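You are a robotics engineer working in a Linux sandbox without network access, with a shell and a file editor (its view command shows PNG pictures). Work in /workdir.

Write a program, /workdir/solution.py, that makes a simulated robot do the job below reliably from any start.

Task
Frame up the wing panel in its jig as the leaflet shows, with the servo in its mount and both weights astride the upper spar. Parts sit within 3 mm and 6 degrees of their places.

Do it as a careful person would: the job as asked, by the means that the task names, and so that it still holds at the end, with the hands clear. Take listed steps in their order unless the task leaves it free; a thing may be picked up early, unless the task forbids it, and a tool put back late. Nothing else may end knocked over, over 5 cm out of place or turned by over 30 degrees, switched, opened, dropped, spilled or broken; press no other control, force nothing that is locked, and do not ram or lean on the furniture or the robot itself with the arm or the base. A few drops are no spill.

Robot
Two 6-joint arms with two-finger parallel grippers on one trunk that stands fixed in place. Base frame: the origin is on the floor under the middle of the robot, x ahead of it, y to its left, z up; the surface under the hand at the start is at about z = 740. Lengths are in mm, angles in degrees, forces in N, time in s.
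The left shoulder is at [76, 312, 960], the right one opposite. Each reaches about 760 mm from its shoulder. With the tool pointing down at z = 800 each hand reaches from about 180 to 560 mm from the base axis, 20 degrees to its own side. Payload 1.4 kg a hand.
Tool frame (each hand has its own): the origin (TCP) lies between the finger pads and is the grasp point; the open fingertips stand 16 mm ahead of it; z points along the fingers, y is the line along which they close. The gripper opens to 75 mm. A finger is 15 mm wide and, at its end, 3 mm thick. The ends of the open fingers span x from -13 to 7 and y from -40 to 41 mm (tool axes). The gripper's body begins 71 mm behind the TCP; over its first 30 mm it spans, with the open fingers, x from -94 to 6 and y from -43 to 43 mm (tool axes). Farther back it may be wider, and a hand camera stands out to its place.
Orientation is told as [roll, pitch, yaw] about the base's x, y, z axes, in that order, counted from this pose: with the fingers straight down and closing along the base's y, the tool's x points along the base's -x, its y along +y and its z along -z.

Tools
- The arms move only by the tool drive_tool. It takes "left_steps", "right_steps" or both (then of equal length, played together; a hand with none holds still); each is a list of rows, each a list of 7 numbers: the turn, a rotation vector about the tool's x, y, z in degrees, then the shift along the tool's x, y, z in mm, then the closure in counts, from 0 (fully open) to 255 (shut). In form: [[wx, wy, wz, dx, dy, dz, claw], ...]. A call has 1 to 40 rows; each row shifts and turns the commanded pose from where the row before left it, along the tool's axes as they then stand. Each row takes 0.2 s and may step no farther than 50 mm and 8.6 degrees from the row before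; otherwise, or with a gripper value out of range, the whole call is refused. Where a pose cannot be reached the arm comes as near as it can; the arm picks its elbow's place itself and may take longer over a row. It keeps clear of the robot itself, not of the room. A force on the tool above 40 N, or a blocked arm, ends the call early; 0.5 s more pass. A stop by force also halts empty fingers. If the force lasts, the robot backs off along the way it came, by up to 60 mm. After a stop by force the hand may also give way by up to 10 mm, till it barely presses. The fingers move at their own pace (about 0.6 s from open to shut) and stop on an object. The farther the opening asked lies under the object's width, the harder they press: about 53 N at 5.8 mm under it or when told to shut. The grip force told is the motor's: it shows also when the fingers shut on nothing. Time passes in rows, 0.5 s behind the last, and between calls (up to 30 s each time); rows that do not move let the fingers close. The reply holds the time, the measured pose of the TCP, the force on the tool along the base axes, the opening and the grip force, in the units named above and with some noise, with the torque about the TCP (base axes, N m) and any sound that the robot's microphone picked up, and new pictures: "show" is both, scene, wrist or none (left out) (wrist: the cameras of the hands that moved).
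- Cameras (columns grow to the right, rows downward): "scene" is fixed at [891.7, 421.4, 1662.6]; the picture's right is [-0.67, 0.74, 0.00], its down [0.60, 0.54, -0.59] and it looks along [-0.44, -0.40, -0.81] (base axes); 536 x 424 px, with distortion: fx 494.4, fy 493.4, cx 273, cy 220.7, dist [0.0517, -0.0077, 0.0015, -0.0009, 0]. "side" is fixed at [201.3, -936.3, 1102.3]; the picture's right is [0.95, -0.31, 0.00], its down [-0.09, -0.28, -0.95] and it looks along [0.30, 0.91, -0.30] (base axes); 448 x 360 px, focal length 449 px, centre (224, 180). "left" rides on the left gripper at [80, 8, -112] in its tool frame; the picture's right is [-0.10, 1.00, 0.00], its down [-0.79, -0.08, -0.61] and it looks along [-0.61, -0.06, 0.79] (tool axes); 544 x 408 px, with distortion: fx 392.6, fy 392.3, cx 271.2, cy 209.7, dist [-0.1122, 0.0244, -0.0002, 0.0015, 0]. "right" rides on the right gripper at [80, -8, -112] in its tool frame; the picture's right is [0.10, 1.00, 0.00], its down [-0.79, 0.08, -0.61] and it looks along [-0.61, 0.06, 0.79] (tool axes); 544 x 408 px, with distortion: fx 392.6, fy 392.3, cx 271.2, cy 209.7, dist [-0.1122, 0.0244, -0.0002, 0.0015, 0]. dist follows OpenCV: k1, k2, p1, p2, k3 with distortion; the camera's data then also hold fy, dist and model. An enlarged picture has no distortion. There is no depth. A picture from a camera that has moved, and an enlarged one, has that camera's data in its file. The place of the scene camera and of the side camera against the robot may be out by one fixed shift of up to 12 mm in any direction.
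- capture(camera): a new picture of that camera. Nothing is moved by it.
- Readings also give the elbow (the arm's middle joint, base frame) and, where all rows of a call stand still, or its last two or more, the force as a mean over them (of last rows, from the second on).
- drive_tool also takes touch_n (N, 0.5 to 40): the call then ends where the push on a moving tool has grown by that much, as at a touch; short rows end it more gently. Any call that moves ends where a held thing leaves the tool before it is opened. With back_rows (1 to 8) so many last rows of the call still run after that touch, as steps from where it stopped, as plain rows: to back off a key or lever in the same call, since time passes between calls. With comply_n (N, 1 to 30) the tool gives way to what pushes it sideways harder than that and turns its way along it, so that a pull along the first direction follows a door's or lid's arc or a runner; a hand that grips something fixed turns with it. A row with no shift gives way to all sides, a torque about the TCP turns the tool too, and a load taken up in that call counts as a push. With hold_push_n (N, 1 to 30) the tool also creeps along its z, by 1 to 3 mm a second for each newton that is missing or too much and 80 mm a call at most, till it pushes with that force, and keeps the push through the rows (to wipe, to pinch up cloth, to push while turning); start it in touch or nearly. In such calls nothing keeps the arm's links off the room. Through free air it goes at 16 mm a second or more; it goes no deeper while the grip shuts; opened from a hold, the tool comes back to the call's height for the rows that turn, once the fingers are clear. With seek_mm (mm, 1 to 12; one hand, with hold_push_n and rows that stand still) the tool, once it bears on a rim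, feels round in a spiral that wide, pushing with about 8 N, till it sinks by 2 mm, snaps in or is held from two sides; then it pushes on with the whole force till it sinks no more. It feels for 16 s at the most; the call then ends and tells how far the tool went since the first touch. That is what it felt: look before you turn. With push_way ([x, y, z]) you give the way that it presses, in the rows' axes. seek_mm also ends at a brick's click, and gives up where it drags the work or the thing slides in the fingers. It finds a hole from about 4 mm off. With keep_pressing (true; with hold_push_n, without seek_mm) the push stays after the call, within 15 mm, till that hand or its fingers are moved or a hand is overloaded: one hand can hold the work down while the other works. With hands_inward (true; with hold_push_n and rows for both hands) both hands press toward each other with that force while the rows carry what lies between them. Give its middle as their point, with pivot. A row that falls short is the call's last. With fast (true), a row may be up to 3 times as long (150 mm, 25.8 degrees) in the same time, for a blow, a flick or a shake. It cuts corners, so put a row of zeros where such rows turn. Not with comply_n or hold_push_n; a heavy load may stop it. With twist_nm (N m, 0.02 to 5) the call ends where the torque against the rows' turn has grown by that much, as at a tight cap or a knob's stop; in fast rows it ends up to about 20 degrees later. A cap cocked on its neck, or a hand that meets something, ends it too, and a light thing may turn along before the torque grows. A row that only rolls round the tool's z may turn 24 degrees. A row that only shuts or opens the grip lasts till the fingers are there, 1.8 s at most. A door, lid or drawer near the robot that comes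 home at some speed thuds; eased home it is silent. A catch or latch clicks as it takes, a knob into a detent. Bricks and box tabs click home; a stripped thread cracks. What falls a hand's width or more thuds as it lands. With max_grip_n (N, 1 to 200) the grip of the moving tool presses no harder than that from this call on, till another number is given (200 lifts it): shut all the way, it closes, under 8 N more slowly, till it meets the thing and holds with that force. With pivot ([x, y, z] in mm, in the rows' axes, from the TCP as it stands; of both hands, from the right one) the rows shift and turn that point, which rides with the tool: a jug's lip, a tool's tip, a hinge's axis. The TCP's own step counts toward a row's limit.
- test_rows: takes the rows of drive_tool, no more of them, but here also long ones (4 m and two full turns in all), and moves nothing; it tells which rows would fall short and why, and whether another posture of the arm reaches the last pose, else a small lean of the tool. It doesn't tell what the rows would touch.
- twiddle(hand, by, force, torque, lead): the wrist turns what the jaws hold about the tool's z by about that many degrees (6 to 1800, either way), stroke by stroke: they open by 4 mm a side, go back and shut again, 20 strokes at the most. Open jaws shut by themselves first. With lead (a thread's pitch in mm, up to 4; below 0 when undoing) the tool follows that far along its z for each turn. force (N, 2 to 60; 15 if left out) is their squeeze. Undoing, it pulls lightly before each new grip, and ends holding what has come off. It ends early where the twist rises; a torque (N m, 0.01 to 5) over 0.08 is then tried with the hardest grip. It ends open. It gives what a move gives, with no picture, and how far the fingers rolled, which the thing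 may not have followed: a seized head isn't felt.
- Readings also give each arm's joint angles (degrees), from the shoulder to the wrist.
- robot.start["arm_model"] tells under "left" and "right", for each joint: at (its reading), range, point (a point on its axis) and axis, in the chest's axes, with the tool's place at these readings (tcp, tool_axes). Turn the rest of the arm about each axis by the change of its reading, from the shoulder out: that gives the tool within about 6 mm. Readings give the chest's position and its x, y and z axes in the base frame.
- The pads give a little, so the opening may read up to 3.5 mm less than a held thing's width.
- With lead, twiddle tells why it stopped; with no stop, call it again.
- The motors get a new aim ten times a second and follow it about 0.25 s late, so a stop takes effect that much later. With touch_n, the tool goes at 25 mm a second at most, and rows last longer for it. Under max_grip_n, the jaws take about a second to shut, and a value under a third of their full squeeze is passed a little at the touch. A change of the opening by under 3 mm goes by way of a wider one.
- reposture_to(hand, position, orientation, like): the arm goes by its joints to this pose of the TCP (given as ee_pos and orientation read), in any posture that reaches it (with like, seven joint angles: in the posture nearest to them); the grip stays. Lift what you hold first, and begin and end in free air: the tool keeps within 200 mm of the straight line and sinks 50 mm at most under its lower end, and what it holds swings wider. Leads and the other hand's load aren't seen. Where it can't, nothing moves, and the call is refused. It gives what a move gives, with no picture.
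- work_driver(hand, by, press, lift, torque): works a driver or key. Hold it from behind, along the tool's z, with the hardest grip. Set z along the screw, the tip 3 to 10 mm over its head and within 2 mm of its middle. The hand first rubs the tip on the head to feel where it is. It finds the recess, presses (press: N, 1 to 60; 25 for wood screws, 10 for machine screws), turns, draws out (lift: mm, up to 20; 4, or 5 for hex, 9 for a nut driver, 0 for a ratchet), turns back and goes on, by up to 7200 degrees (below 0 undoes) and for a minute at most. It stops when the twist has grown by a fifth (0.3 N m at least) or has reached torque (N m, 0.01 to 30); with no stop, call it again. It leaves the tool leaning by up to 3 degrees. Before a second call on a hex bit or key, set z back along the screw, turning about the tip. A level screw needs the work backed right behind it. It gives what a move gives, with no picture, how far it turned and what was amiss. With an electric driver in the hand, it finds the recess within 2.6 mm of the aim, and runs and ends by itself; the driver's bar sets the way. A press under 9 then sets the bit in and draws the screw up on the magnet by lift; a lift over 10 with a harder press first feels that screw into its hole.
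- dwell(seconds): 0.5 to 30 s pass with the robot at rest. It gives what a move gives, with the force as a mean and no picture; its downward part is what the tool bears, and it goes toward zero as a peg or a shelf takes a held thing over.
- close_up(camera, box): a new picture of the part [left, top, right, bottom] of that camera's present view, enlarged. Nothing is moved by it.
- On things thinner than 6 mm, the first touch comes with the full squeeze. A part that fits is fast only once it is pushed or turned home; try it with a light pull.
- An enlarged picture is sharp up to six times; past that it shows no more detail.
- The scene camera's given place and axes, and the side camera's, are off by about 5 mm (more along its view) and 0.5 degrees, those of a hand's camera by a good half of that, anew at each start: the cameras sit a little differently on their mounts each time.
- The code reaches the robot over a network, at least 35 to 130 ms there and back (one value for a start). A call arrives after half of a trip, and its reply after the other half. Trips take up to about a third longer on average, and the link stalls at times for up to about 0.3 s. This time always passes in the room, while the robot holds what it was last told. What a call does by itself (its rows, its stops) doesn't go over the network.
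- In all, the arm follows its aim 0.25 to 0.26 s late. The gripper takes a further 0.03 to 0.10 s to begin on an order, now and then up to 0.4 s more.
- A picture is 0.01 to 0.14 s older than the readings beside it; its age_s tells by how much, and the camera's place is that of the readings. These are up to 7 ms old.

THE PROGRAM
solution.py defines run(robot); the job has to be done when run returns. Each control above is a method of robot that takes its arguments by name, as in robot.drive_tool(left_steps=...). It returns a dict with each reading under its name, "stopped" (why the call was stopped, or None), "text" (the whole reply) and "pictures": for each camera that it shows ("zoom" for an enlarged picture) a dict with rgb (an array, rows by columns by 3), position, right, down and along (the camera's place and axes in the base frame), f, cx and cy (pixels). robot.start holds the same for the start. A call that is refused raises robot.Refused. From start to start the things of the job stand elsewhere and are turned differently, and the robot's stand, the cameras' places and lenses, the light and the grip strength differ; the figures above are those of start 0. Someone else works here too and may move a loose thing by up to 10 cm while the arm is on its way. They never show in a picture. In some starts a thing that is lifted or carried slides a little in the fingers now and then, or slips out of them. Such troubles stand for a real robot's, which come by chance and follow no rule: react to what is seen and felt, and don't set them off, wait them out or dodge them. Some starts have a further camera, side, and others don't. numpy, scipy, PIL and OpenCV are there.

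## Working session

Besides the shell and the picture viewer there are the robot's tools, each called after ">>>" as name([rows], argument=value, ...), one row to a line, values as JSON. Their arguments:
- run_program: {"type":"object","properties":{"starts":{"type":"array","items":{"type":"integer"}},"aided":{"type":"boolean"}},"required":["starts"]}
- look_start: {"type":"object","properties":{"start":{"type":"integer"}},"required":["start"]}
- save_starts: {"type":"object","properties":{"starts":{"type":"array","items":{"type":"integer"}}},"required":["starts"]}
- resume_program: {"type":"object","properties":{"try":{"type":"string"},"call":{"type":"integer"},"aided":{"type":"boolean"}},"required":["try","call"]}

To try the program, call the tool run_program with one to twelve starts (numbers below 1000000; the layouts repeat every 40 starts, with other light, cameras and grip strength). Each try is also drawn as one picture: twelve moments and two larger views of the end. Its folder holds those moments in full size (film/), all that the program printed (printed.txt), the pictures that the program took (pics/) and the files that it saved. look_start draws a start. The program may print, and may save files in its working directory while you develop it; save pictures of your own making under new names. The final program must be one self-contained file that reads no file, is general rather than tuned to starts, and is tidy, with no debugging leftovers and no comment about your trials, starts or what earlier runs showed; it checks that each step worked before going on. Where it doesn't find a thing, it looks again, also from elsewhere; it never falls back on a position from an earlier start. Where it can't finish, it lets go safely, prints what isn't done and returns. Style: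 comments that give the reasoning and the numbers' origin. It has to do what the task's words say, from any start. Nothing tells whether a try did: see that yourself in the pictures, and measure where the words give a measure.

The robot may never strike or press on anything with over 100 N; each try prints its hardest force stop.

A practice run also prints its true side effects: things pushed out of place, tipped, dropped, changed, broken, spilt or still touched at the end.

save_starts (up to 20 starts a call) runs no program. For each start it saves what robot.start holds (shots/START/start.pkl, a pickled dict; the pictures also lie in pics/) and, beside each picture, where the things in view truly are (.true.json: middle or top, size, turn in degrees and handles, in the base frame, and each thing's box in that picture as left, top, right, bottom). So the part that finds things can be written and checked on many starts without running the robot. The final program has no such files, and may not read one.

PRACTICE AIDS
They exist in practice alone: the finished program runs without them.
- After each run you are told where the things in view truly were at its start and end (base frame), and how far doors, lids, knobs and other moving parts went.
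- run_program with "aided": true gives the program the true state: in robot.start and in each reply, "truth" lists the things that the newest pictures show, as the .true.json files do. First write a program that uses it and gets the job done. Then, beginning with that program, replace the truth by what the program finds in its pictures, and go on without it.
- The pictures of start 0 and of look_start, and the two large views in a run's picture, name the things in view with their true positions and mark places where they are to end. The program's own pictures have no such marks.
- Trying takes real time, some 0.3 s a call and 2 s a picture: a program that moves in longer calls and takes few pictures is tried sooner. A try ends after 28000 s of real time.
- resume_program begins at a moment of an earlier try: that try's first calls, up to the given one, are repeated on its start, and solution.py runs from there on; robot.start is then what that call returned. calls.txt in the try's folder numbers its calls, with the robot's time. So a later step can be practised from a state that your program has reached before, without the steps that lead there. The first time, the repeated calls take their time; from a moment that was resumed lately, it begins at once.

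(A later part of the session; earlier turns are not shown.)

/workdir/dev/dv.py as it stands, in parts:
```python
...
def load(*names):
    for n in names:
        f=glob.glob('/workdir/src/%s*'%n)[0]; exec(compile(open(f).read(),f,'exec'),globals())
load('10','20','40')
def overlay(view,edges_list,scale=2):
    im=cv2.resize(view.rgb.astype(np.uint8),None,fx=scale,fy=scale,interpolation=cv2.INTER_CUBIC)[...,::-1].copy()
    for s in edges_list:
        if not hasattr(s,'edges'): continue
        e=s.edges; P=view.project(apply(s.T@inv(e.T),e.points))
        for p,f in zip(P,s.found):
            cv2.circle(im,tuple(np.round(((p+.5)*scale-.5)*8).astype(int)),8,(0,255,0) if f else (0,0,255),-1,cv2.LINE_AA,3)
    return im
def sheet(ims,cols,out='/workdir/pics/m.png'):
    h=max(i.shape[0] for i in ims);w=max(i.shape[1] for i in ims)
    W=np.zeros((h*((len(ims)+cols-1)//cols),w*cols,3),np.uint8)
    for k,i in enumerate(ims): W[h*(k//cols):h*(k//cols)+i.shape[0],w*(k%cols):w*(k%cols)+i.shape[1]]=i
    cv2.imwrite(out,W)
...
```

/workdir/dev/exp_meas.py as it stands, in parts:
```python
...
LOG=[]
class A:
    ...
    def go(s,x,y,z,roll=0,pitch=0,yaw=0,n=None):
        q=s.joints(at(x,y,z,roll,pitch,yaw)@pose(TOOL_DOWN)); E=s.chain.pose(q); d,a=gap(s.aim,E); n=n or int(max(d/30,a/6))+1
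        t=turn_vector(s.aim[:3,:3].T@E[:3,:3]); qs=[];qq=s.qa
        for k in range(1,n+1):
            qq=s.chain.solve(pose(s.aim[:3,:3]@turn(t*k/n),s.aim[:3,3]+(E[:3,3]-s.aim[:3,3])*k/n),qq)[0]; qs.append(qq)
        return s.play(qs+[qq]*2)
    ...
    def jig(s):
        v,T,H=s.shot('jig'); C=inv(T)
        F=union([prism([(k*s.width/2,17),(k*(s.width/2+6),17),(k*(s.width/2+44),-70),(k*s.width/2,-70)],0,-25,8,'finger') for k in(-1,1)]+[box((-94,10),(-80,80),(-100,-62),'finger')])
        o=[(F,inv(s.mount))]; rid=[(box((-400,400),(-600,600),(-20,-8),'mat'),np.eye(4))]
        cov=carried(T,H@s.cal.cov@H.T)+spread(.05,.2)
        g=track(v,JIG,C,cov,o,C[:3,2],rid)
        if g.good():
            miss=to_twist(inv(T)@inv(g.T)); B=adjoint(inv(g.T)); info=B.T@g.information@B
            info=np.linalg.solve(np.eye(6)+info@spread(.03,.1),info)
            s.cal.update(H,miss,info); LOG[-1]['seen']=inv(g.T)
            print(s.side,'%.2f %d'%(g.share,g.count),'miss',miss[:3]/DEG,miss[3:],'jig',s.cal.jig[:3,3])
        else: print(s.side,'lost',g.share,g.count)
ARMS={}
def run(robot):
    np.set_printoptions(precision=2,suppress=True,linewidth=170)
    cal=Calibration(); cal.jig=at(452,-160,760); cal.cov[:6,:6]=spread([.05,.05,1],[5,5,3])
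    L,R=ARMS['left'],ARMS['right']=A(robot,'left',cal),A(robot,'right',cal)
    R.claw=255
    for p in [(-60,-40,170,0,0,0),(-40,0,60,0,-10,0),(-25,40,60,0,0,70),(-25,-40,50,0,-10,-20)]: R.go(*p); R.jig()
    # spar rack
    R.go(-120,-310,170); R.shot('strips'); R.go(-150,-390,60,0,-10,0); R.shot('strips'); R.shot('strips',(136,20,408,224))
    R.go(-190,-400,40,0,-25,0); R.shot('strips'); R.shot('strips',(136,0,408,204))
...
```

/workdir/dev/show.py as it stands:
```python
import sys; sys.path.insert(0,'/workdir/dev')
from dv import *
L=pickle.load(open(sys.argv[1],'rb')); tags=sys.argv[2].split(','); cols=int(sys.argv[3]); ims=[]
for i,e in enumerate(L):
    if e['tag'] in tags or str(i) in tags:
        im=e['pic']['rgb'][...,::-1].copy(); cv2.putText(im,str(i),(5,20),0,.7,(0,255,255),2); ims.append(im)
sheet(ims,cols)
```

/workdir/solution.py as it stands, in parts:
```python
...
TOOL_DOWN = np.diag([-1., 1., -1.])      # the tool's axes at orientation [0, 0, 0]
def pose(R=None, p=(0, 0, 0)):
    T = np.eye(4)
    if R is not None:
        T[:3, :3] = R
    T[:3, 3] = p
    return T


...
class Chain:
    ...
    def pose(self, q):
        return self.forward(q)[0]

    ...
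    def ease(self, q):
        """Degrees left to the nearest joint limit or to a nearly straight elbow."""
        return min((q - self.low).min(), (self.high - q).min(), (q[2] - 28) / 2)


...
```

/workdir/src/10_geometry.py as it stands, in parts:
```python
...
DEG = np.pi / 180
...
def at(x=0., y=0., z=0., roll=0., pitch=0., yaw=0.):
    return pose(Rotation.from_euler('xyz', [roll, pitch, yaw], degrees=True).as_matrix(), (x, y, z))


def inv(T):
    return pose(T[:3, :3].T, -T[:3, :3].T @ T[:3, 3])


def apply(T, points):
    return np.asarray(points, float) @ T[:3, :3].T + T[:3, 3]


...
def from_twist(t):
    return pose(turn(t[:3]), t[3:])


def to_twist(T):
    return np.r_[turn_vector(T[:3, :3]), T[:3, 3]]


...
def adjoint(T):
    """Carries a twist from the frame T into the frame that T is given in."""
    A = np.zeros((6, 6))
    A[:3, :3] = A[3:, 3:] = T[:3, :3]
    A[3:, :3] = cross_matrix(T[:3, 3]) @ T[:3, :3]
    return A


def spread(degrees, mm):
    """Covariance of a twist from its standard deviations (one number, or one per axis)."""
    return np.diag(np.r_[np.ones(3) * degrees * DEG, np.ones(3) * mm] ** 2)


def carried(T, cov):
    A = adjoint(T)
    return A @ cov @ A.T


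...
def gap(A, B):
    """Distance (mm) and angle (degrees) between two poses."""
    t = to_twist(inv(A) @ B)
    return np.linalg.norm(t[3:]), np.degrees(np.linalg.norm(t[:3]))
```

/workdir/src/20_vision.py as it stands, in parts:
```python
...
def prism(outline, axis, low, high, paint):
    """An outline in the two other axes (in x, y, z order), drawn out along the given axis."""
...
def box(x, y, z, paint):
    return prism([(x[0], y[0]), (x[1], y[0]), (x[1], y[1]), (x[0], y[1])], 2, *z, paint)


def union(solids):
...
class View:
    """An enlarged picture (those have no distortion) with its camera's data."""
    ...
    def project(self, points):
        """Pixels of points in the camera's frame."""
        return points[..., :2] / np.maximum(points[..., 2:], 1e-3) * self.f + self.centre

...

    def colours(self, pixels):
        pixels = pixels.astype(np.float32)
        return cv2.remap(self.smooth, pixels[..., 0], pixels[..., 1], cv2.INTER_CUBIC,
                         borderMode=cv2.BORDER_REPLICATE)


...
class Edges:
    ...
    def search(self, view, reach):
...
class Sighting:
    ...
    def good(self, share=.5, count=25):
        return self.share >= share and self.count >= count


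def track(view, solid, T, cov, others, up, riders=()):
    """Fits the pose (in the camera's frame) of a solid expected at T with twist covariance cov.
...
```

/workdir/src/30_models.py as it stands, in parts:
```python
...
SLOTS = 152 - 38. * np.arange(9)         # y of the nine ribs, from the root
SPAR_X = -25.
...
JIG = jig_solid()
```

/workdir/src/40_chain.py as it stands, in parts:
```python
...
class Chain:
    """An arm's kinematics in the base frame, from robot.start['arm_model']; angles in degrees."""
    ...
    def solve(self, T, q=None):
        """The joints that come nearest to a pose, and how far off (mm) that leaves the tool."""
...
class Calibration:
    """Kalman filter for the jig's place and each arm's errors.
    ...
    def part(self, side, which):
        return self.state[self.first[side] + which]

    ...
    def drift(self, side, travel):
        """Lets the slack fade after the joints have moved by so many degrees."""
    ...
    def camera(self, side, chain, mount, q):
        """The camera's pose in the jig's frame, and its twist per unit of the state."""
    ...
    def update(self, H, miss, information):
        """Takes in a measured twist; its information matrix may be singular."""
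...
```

View /workdir/pics/m.png

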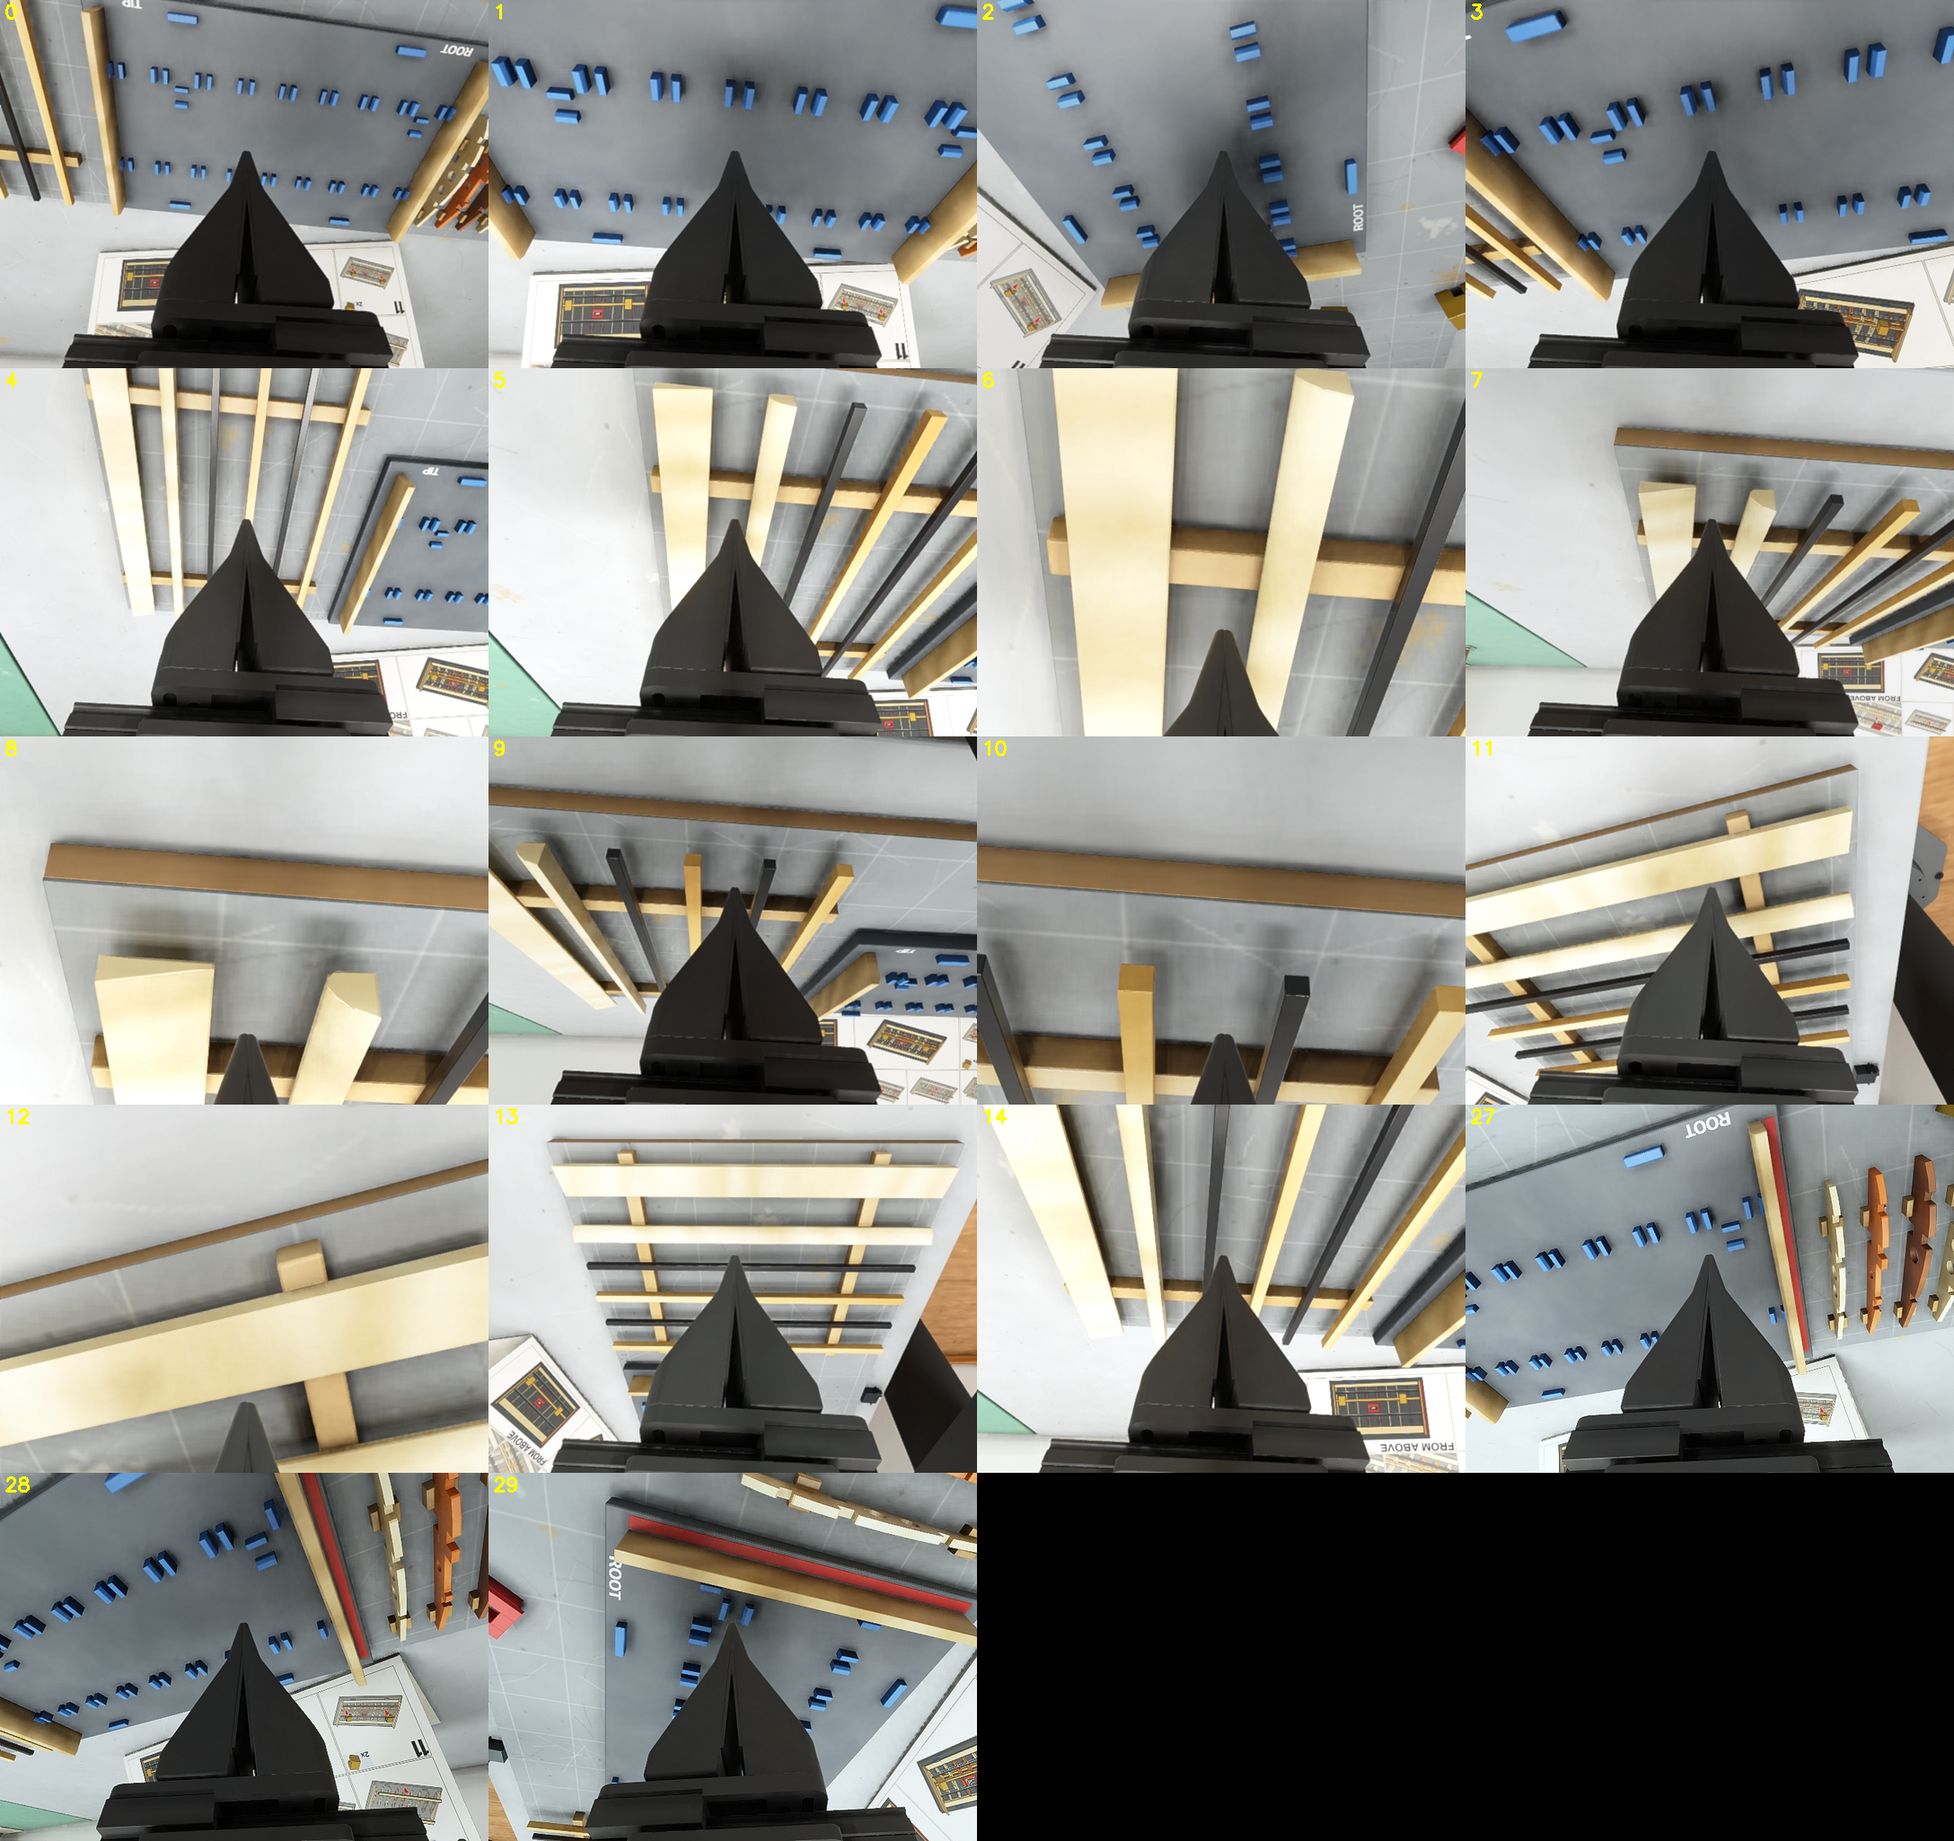

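```bash
cd /workdir && python3 dev/show.py runs/009_start2/log.pkl 16,18,20,22,24,26,49,51,53 3; cp pics/m.png pics/m1.png;  python3 dev/show.py runs/009_start2/log.pkl 30,33,36,37,38,39,40,41,42,43,44,45 4; cp pics/m.png pics/m2.png; python3 dev/show.py runs/009_start2/log.pkl 54,55,56,58,59,61,62,63,64,65,66,67 4
```

```text
(no output)
```

View /workdir/pics/m1.png

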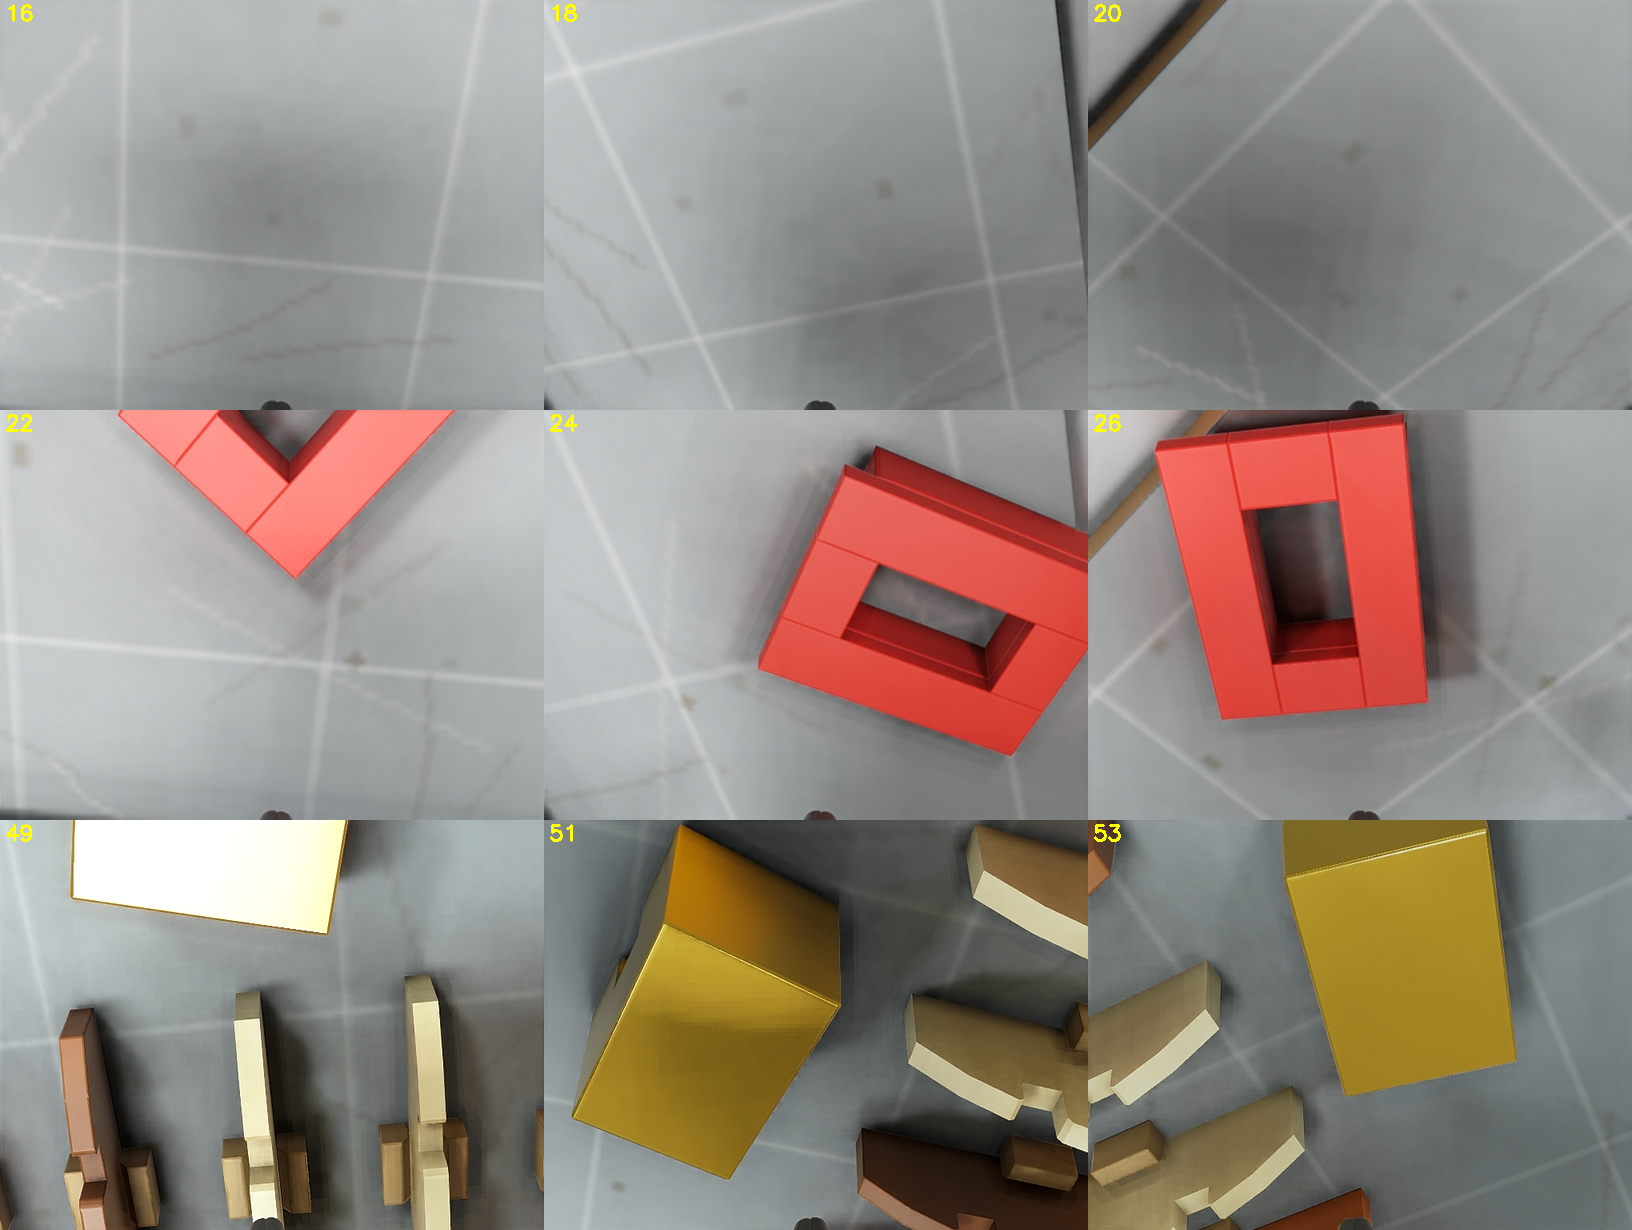

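View /workdir/pics/m2.png

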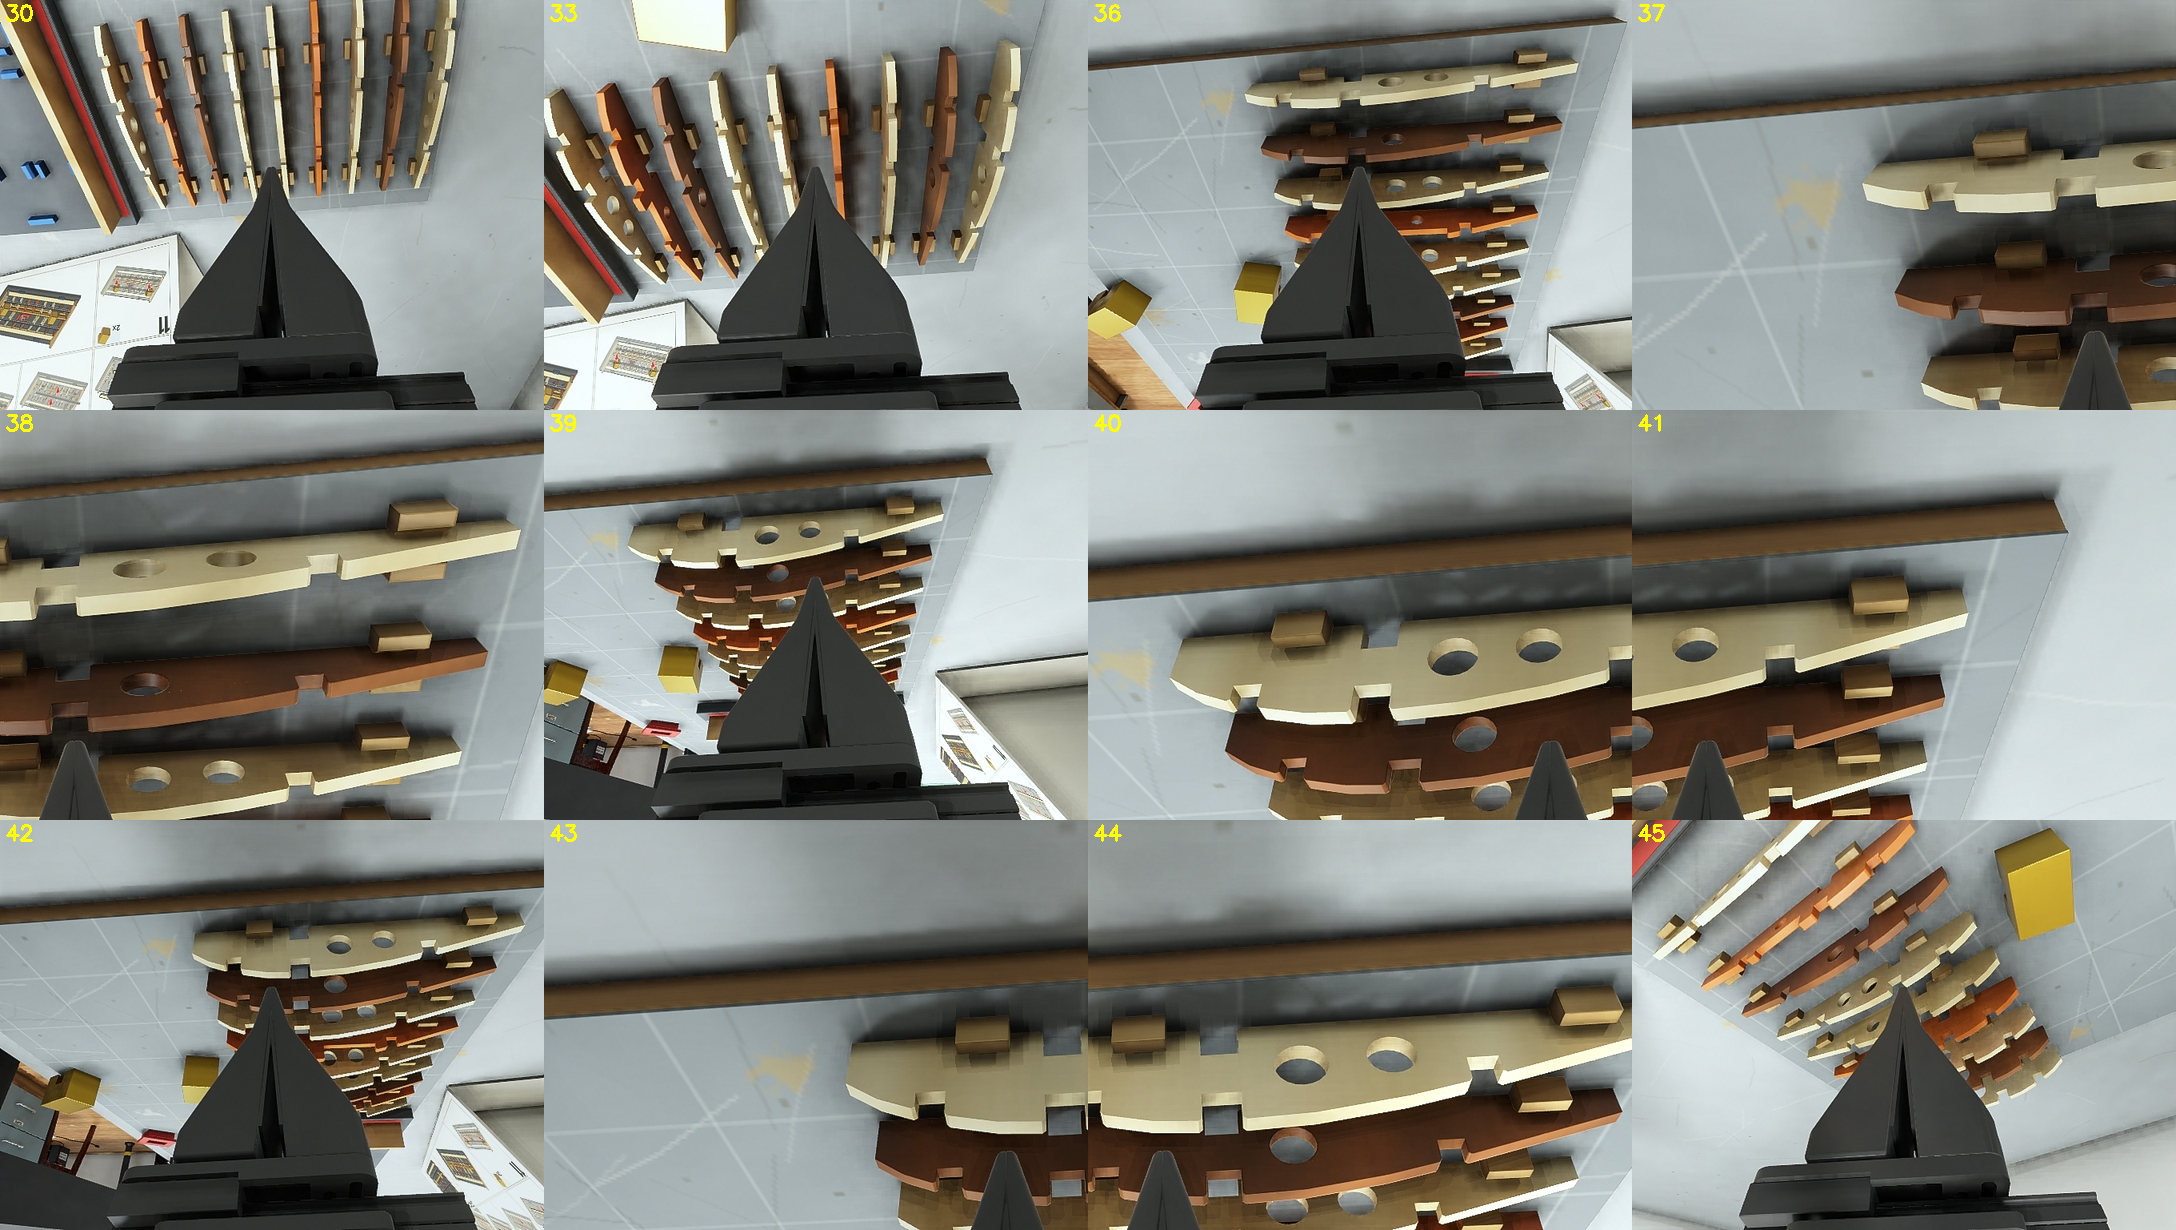

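View /workdir/pics/m.png

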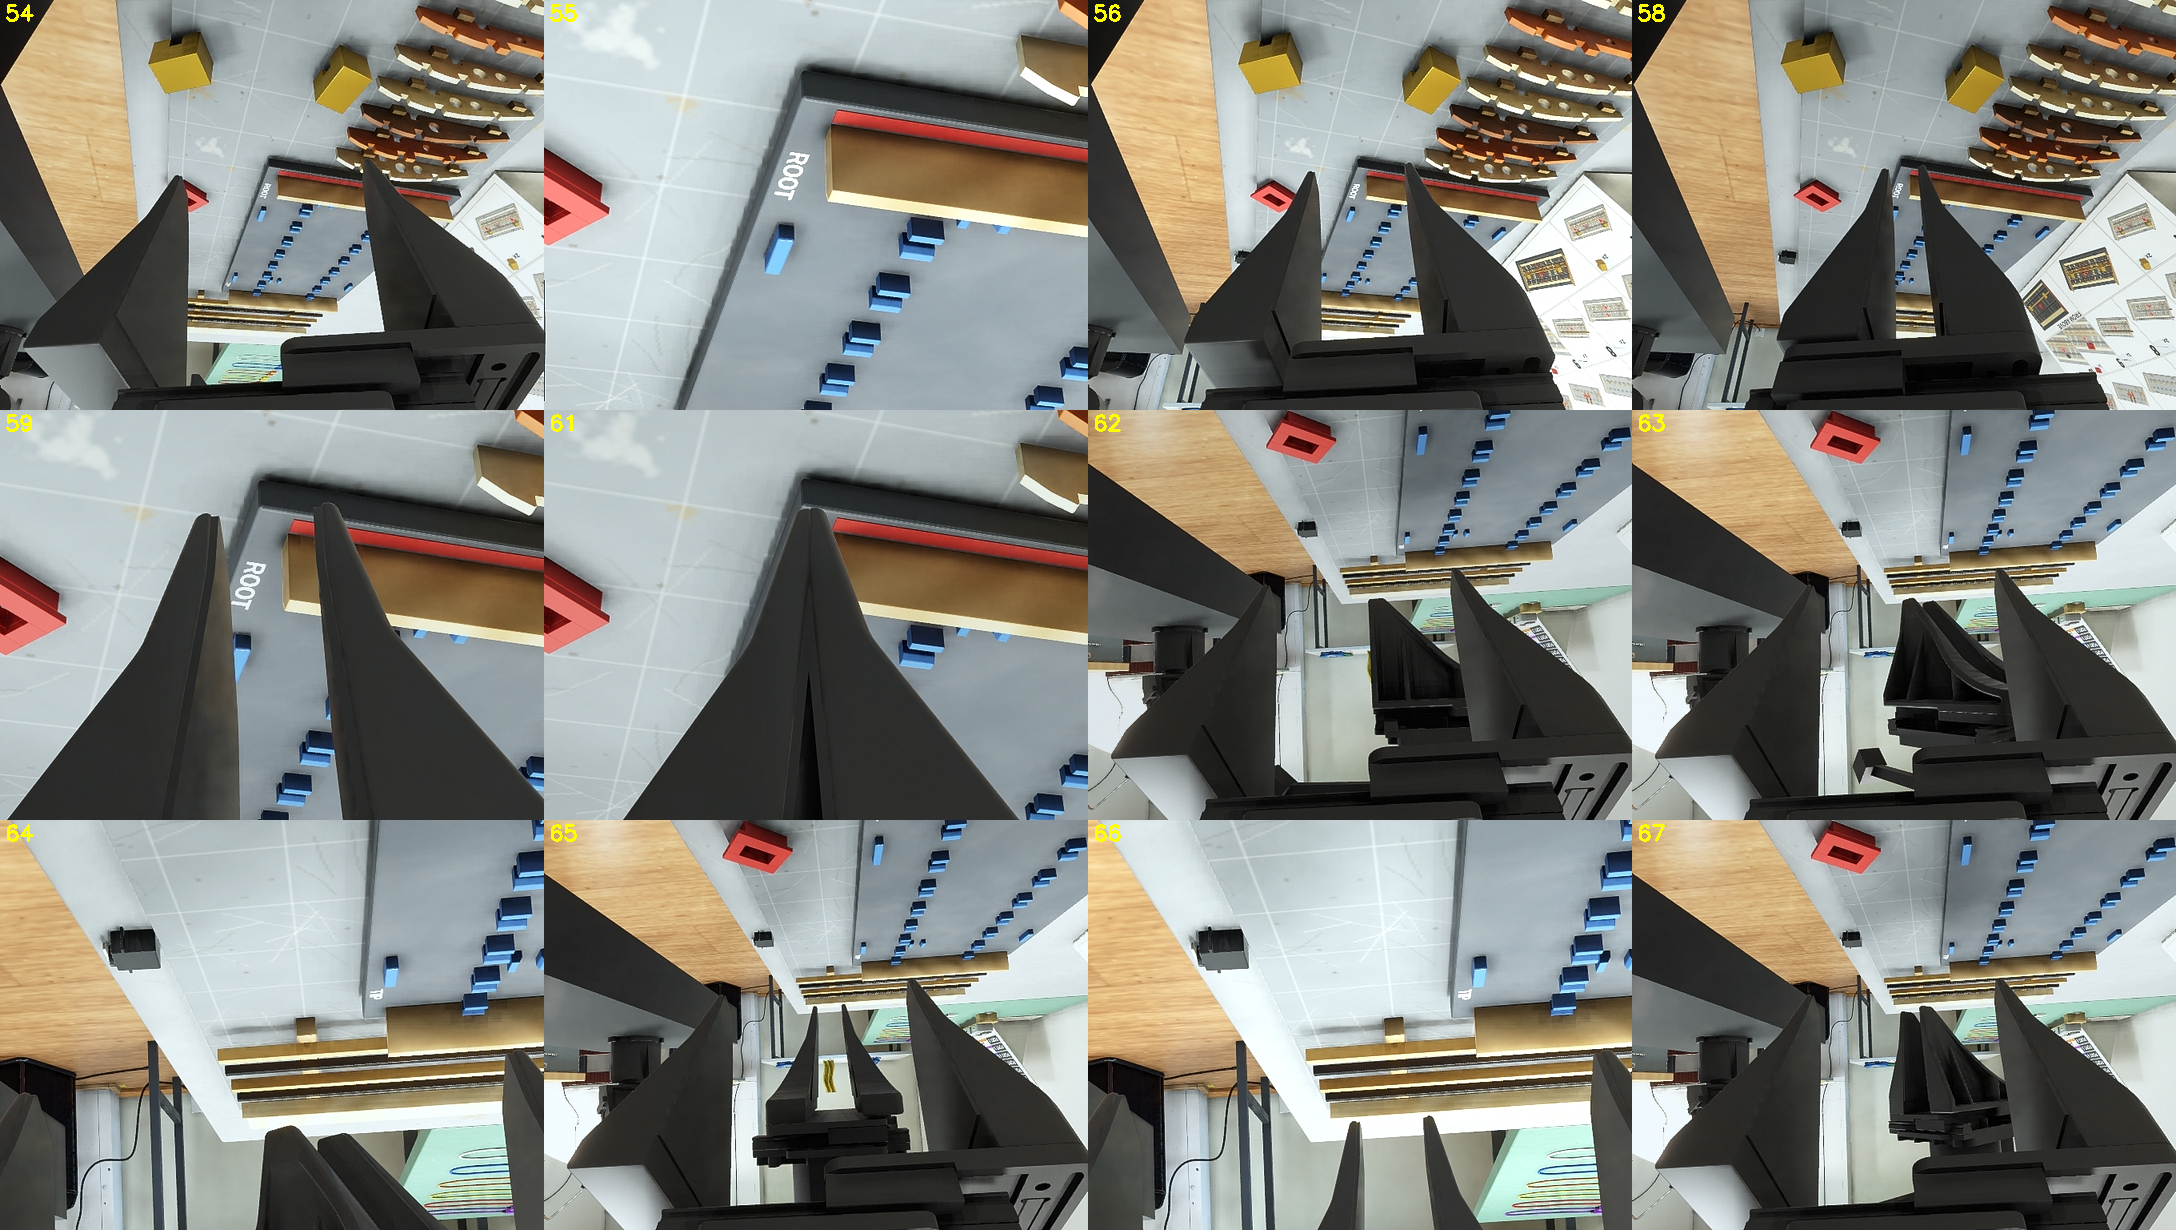

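```bash
cd /workdir && python3 - <<'E'
s=open('src/20_vision.py').read()
s=s.replace('''    def colours(self, pixels):''','''    def hues(self):
        """log(red / green), log(blue / green) and brightness, with the grey surroundings made neutral."""
        rgb = self.smooth + 12
        hues = np.log(rgb[..., ::2] / rgb[..., 1:2])
        some, grey = hues[::4, ::4][rgb[::4, ::4, 1] > 70], np.zeros(2)
        for _ in range(4):
            weight = np.exp(-((some - grey) ** 2).sum(1) / .03)
            grey = weight @ some / (weight.sum() + 1e-9)
        return hues[..., 0] - grey[0], hues[..., 1] - grey[1], self.smooth.mean(2)

    def colours(self, pixels):''')
s+='''

def blobs(mask, smallest):
    """The pixels (column, row) of each connected patch of a mask."""
    count, labels, stats, _ = cv2.connectedComponentsWithStats(mask.astype(np.uint8))
    return [np.argwhere(labels == i)[:, ::-1] for i in range(1, count) if stats[i, cv2.CC_STAT_AREA] >= smallest]


def match_spots(view, spots, points, T, cov):
    """Poses, best first, that lay a solid's points over spots in the picture: a coarse but wide search."""
    stiffness, blur = np.linalg.inv(cov), 7 * view.f / apply(T, points.mean(0))[2]     # 7 mm in pixels

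    def pair(P, blur):
        misses = spots[:, None] - view.project(apply(P, points))
        nearest = (misses ** 2).sum(2).argmin(1)
        misses = misses[np.arange(len(spots)), nearest]
        return nearest, misses, np.exp(-.5 * (misses ** 2).sum(1) / blur ** 2)

    draws = np.random.default_rng(0).normal(size=(1500, 6)) @ np.linalg.cholesky(cov).T
    starts = sorted((T @ from_twist(t) for t in draws), key=lambda P: -pair(P, 1.5 * blur)[2].sum())
    found = []
    for P in starts[:60]:
        for width in blur * np.geomspace(1.5, .5, 7):
            nearest, misses, weight = pair(P, width)
            p = apply(P, points[nearest])
            J = []
            for n in np.eye(2):
                g = np.c_[np.tile(n, (len(p), 1)), -(p[:, :2] @ n) / p[:, 2]] * (view.f / p[:, 2:])
                J.append(np.c_[np.cross(p, g), g] @ adjoint(P))
            J, weight, prior = np.vstack(J), np.tile(weight, 2) / width ** 2, to_twist(inv(P) @ T)
            P = P @ from_twist(np.linalg.solve((J.T * weight) @ J + stiffness,
                                               (J.T * weight) @ misses.T.ravel() + stiffness @ prior))
        found.append((pair(P, blur / 2)[2].sum() - .1 * prior @ stiffness @ prior, P))
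    distinct = []
    for _, P in sorted(found, key=lambda item: -item[0]):
        if all(gap(P, other)[0] > 15 for other in distinct):
            distinct.append(P)
    return distinct[:3]
'''
open('src/20_vision.py','w').write(s)
s=open('src/30_models.py').read()
s+='''CLIP_MIDDLES = JIG.corners[[JIG.faces[i][0] for i in []]]
'''
s=s.replace('''CLIP_MIDDLES = JIG.corners[[JIG.faces[i][0] for i in []]]
''','''CLIPS = np.array([(x, y + s, 5) for y in SLOTS for x in (-43, 55) for s in (-5, 5)]
                 + [(SPAR_X + s, y, 4) for y in (133, -95) for s in (-7, 7)]
                 + [(x, y, 4) for x in (-91, 105) for y in (-95, 95)])      # middles of the blue pieces
''')
open('src/30_models.py','w').write(s)
E
sed -i "s/^load('10','20','40')/load('10','20','30','40')/" dev/dv.py
cat > /tmp/a.py <<'E'
import sys; sys.path.insert(0,'/workdir/dev')
from dv import *
L=pickle.load(open('runs/009_start2/log.pkl','rb')); S=pickle.load(open('shots/2/start.pkl','rb'))
cal=Calibration(); cal.jig=at(452,-160,760); cal.cov[:6,:6]=spread([.05,.05,1],[5,5,3])
CH={h:Chain(S['arm_model'][h],np.array([0,0,960.])) for h in ('left','right')}; out=[]
def F(w): return union([prism([(k*w/2,17),(k*(w/2+6),17),(k*(w/2+44),-70),(k*w/2,-70)],0,-25,8,'finger') for k in(-1,1)]+[box((-94,10),(-80,80),(-100,-62),'finger')])
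for i in (0,1,2,3,4,27,28,29,54,62,45):
    e=L[i]; v=View(e['pic']); h=e['side']; cal.drift(h,30); T,H=cal.camera(h,CH[h],e['mount'],e['q']); C=inv(T); cov=carried(T,H@cal.cov@H.T)+spread(.05,.2)
    r,b,l=v.hues(); sp=np.array([p.mean(0) for p in blobs((b-r>.55)&(l>25),6)]); t=time.time()
    if len(sp)<5: continue
    Ps=match_spots(v,sp,CLIPS,C,cov*1.5); t1=time.time()-t
    o=[(F(e['width']),inv(e['mount']))]; rid=[(box((-400,400),(-600,600),(-20,-8),'mat'),np.eye(4))]
    G=[track(v,JIG,P,spread(.7,1.5),o,P[:3,2],rid) for P in Ps]; g=max(G,key=lambda g:g.count)
    miss=to_twist(inv(T)@inv(g.T)); B=adjoint(inv(g.T)); info=B.T@g.information@B; info=np.linalg.solve(np.eye(6)+info@spread(.03,.1),info)
    P=H@cal.cov@H.T
    print(i,h,len(sp),'%.2f'%t1,[(round(g.share,2),int(g.count)) for g in G],miss[:3]/DEG,miss[3:],'chi2 %.1f'%(miss@np.linalg.solve(P+np.linalg.inv(info),miss)))
    if g.good(): cal.update(H,miss,info)
    out.append(overlay(v,[g],1))
print(cal.state[6:30].reshape(4,6),cal.state[30:].reshape(4,6),cal.jig[:3,3],sep='\n')
for e in L: e['T']=cal.camera(e['side'],CH[e['side']],e['mount'],e['q'])[0]; e['mount2']=e['mount']@from_twist(cal.part(e['side'],cal.MOUNT))
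pickle.dump(L,open('/tmp/L9.pkl','wb'))
sheet(out,4)
E
python3 /tmp/a.py
```

```text
0 right 40 0.35 [(np.float64(0.82), 514), (np.float64(0.47), 301)] [ 0.26  0.96 -2.13] [-3.25 -2.39 -8.81] chi2 1.3
1 right 31 0.32 [(np.float64(0.94), 528)] [ 0.17 -0.06 -0.21] [-0.62  0.67  2.72] chi2 3.7
2 right 20 0.30 [(np.float64(0.95), 247)] [ 0.36 -0.3  -0.19] [-0.36 -0.61 -0.31] chi2 2.3
3 right 24 0.30 [(np.float64(0.95), 437)] [ 0.2   0.19 -0.19] [ 1.63 -0.57 -0.21] chi2 3.8
4 right 9 0.23 [(np.float64(0.9), 270)] [-1.03  0.57  0.48] [ 1.46 -2.69  3.04] chi2 21.9
27 left 28 0.36 [(np.float64(0.78), 355), (np.float64(0.47), 263)] [3.42 0.6  1.2 ] [  7.24 -15.33  -6.6 ] chi2 6.8
28 left 27 0.32 [(np.float64(0.04), 14)] [0.07 0.26 0.05] [-0.77 -0.72  0.18] chi2 0.5
29 left 16 0.21 [(np.float64(0.22), 93)] [ 0.06 -0.37  1.37] [ 1.83 -0.33  0.69] chi2 23.1
54 left 20 0.20 [(np.float64(0.76), 183), (np.float64(0.41), 100), (np.float64(0.17), 21)] [-2.39  1.55  2.59] [11.87 18.28  0.26] chi2 22.8
62 left 20 0.20 [(np.float64(0.96), 259)] [-0.39 -0.    1.39] [ 2.11 -2.9   1.77] chi2 23.0
[[ 0.32  0.13 -2.53  2.92 -1.23 -2.09]
 [ 0.    0.24  0.29 -0.23  0.76  0.  ]
 [ 0.03 -0.   -0.01 -0.08  0.   -0.04]
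 [ 0.    0.01  0.01  0.97 -1.76 -2.97]]
[[-0.98 -1.69 -0.38  1.96  0.35 -1.94]
 [ 0.    0.12  0.38  0.52  0.74  0.  ]
 [ 0.14 -0.1  -0.03  0.05 -0.26 -0.02]
 [ 0.   -0.   -0.    0.4  -2.27 -0.86]]
[ 454.46 -169.25  763.56]
```

```bash
cd /workdir && sed -i 's/for i in (0,1,2,3,4,27,28,29,54,62,45)/print(L[27]["q"],L[28]["q"])\nfor i in (0,1,2,3,4,28,29,54,62,45,30)/' /tmp/a.py && python3 /tmp/a.py
```

```text
[41.74 67.59 22.28 82.2  89.87 31.76] [43.03 50.81 63.34 50.42 95.82 22.66]
0 right 40 0.32 [(np.float64(0.82), 514), (np.float64(0.47), 301)] [ 0.26  0.96 -2.13] [-3.25 -2.39 -8.81] chi2 1.3
1 right 31 0.29 [(np.float64(0.94), 528)] [ 0.17 -0.06 -0.21] [-0.62  0.67  2.72] chi2 3.7
2 right 20 0.26 [(np.float64(0.95), 247)] [ 0.36 -0.3  -0.19] [-0.36 -0.61 -0.31] chi2 2.3
3 right 24 0.26 [(np.float64(0.95), 437)] [ 0.2   0.19 -0.19] [ 1.63 -0.57 -0.21] chi2 3.8
4 right 9 0.19 [(np.float64(0.9), 270)] [-1.03  0.57  0.48] [ 1.46 -2.69  3.04] chi2 21.9
28 left 27 0.22 [(np.float64(0.85), 435), (np.float64(0.44), 239)] [-2.45 -0.95 -0.13] [-0.84 10.22 -5.14] chi2 0.9
29 left 16 0.20 [(np.float64(0.83), 444)] [ 2.39 -1.14 -0.84] [-2.8  -7.69 -0.94] chi2 34.3
54 left 20 0.20 [(np.float64(0.77), 187)] [-0.06 -0.49 -0.74] [-3.59 -4.69  4.19] chi2 9.5
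62 left 20 0.20 [(np.float64(0.98), 276)] [-0.02  0.14 -0.08] [-0.37 -5.7   1.9 ] chi2 15.0
30 left 5 0.17 [(np.float64(0.72), 218)] [ 0.42 -0.07 -0.2 ] [-0.74 -5.6  -2.24] chi2 11.5
[[-0.11 -0.68 -0.61  1.57 -0.11 -1.38]
 [ 0.    0.02  0.3  -0.36  0.43  0.  ]
 [ 0.12  0.04  0.22  0.22 -0.1  -0.02]
 [-0.   -0.01 -0.   -1.66 -1.57 -0.31]]
[[ 0.1  -1.83 -0.51  2.17  0.35 -1.76]
 [ 0.    0.13  0.37  0.55  0.72  0.  ]
 [ 0.13 -0.13  0.02  0.1  -0.25 -0.05]
 [ 0.   -0.   -0.    0.36 -2.4  -1.01]]
[ 451.84 -161.71  764.53]
```

```bash
cd /workdir && python3 - <<'E'
s=open('dev/exp_meas.py').read()
head=s[:s.index('def run(robot)')]
head=head.replace("        g=track(v,JIG,C,cov,o,C[:3,2],rid)\n","""        r,b,l=v.hues(); sp=np.array([p.mean(0) for p in blobs((b-r>.55)&(l>25),6)])
        if len(sp)<5: print('nospots'); return
        g=max([track(v,JIG,P,spread(.7,1.5),o,P[:3,2],rid) for P in match_spots(v,sp,CLIPS,C,cov*1.5+carried(T,spread(1,2)))],key=lambda g:g.count)
""").replace("LOG[-1]['seen']=inv(g.T)","LOG[-1].update(seen=inv(g.T),info=info,share=g.share,qa=s.qa.copy(),read={k:x for k,x in s.last.items() if k.startswith(s.side)})")
head=head.replace("            print(s.side,'%.2f %d'%(g.share,g.count),'miss',miss[:3]/DEG,miss[3:],'jig',s.cal.jig[:3,3])\n","")
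open('dev/alib.py','w').write(head)
E
cat > dev/exp_cal.py <<'E'
def run(robot):
    np.set_printoptions(precision=2,suppress=True,linewidth=170)
    cal=Calibration(); cal.jig=at(452,-60,760); cal.cov[:6,:6]=spread([.05,.05,1],[5,5,3])
    L,R=ARMS['left'],ARMS['right']=A(robot,'left',cal),A(robot,'right',cal); rng=np.random.default_rng(1)
    for a,sg in ((R,-1),(L,1)):
        a.claw=255; a.go(-70,sg*60,150); a.jig(); n=0
        while n<36:
            yaw=rng.uniform(-100,100); p=(rng.uniform(-70,30),rng.uniform(-120,120),rng.uniform(60,130),rng.uniform(-15,15),rng.uniform(-30,8))
            T=at(*p[:3],p[3],p[4],0)@at(yaw=yaw); q,miss=a.chain.solve(cal.jig@T@pose(TOOL_DOWN))
            if miss>.1 or a.chain.ease(q)<6: continue
            e=Rotation.from_matrix(T[:3,:3]).as_euler('xyz',degrees=True); a.go(*p[:3],*e); a.jig(); n+=1
        if a is R:
            a.go(0,-57,40,0,-10,0); a.jig(); a.go(0,-57,19,0,-10,0,n=5); a.jig()
            for z in (15,12,9,6,3):
                a.go(0,-57,z,0,-10,0); a.jig(); LOG[-1]['tag']='press'
            for dx,dy in ((3,0),(6,0),(10,0),(15,0),(5,0),(0,0),(-5,0),(-10,0),(-15,0),(0,0),(0,3),(0,6),(0,10),(0,0),(0,-5),(0,-10),(0,0)):
                a.go(dx,-57+dy,3,0,-10,0); a.jig(); LOG[-1]['tag']='press'
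            a.go(0,-57,60,0,-10,0); a.go(-150,-300,200)
    pickle.dump(LOG,open('log.pkl','wb'))
E
cat src/00* src/10* src/20* src/30* src/40* dev/alib.py dev/exp_cal.py > solution.py
```

```text
(no output)
```

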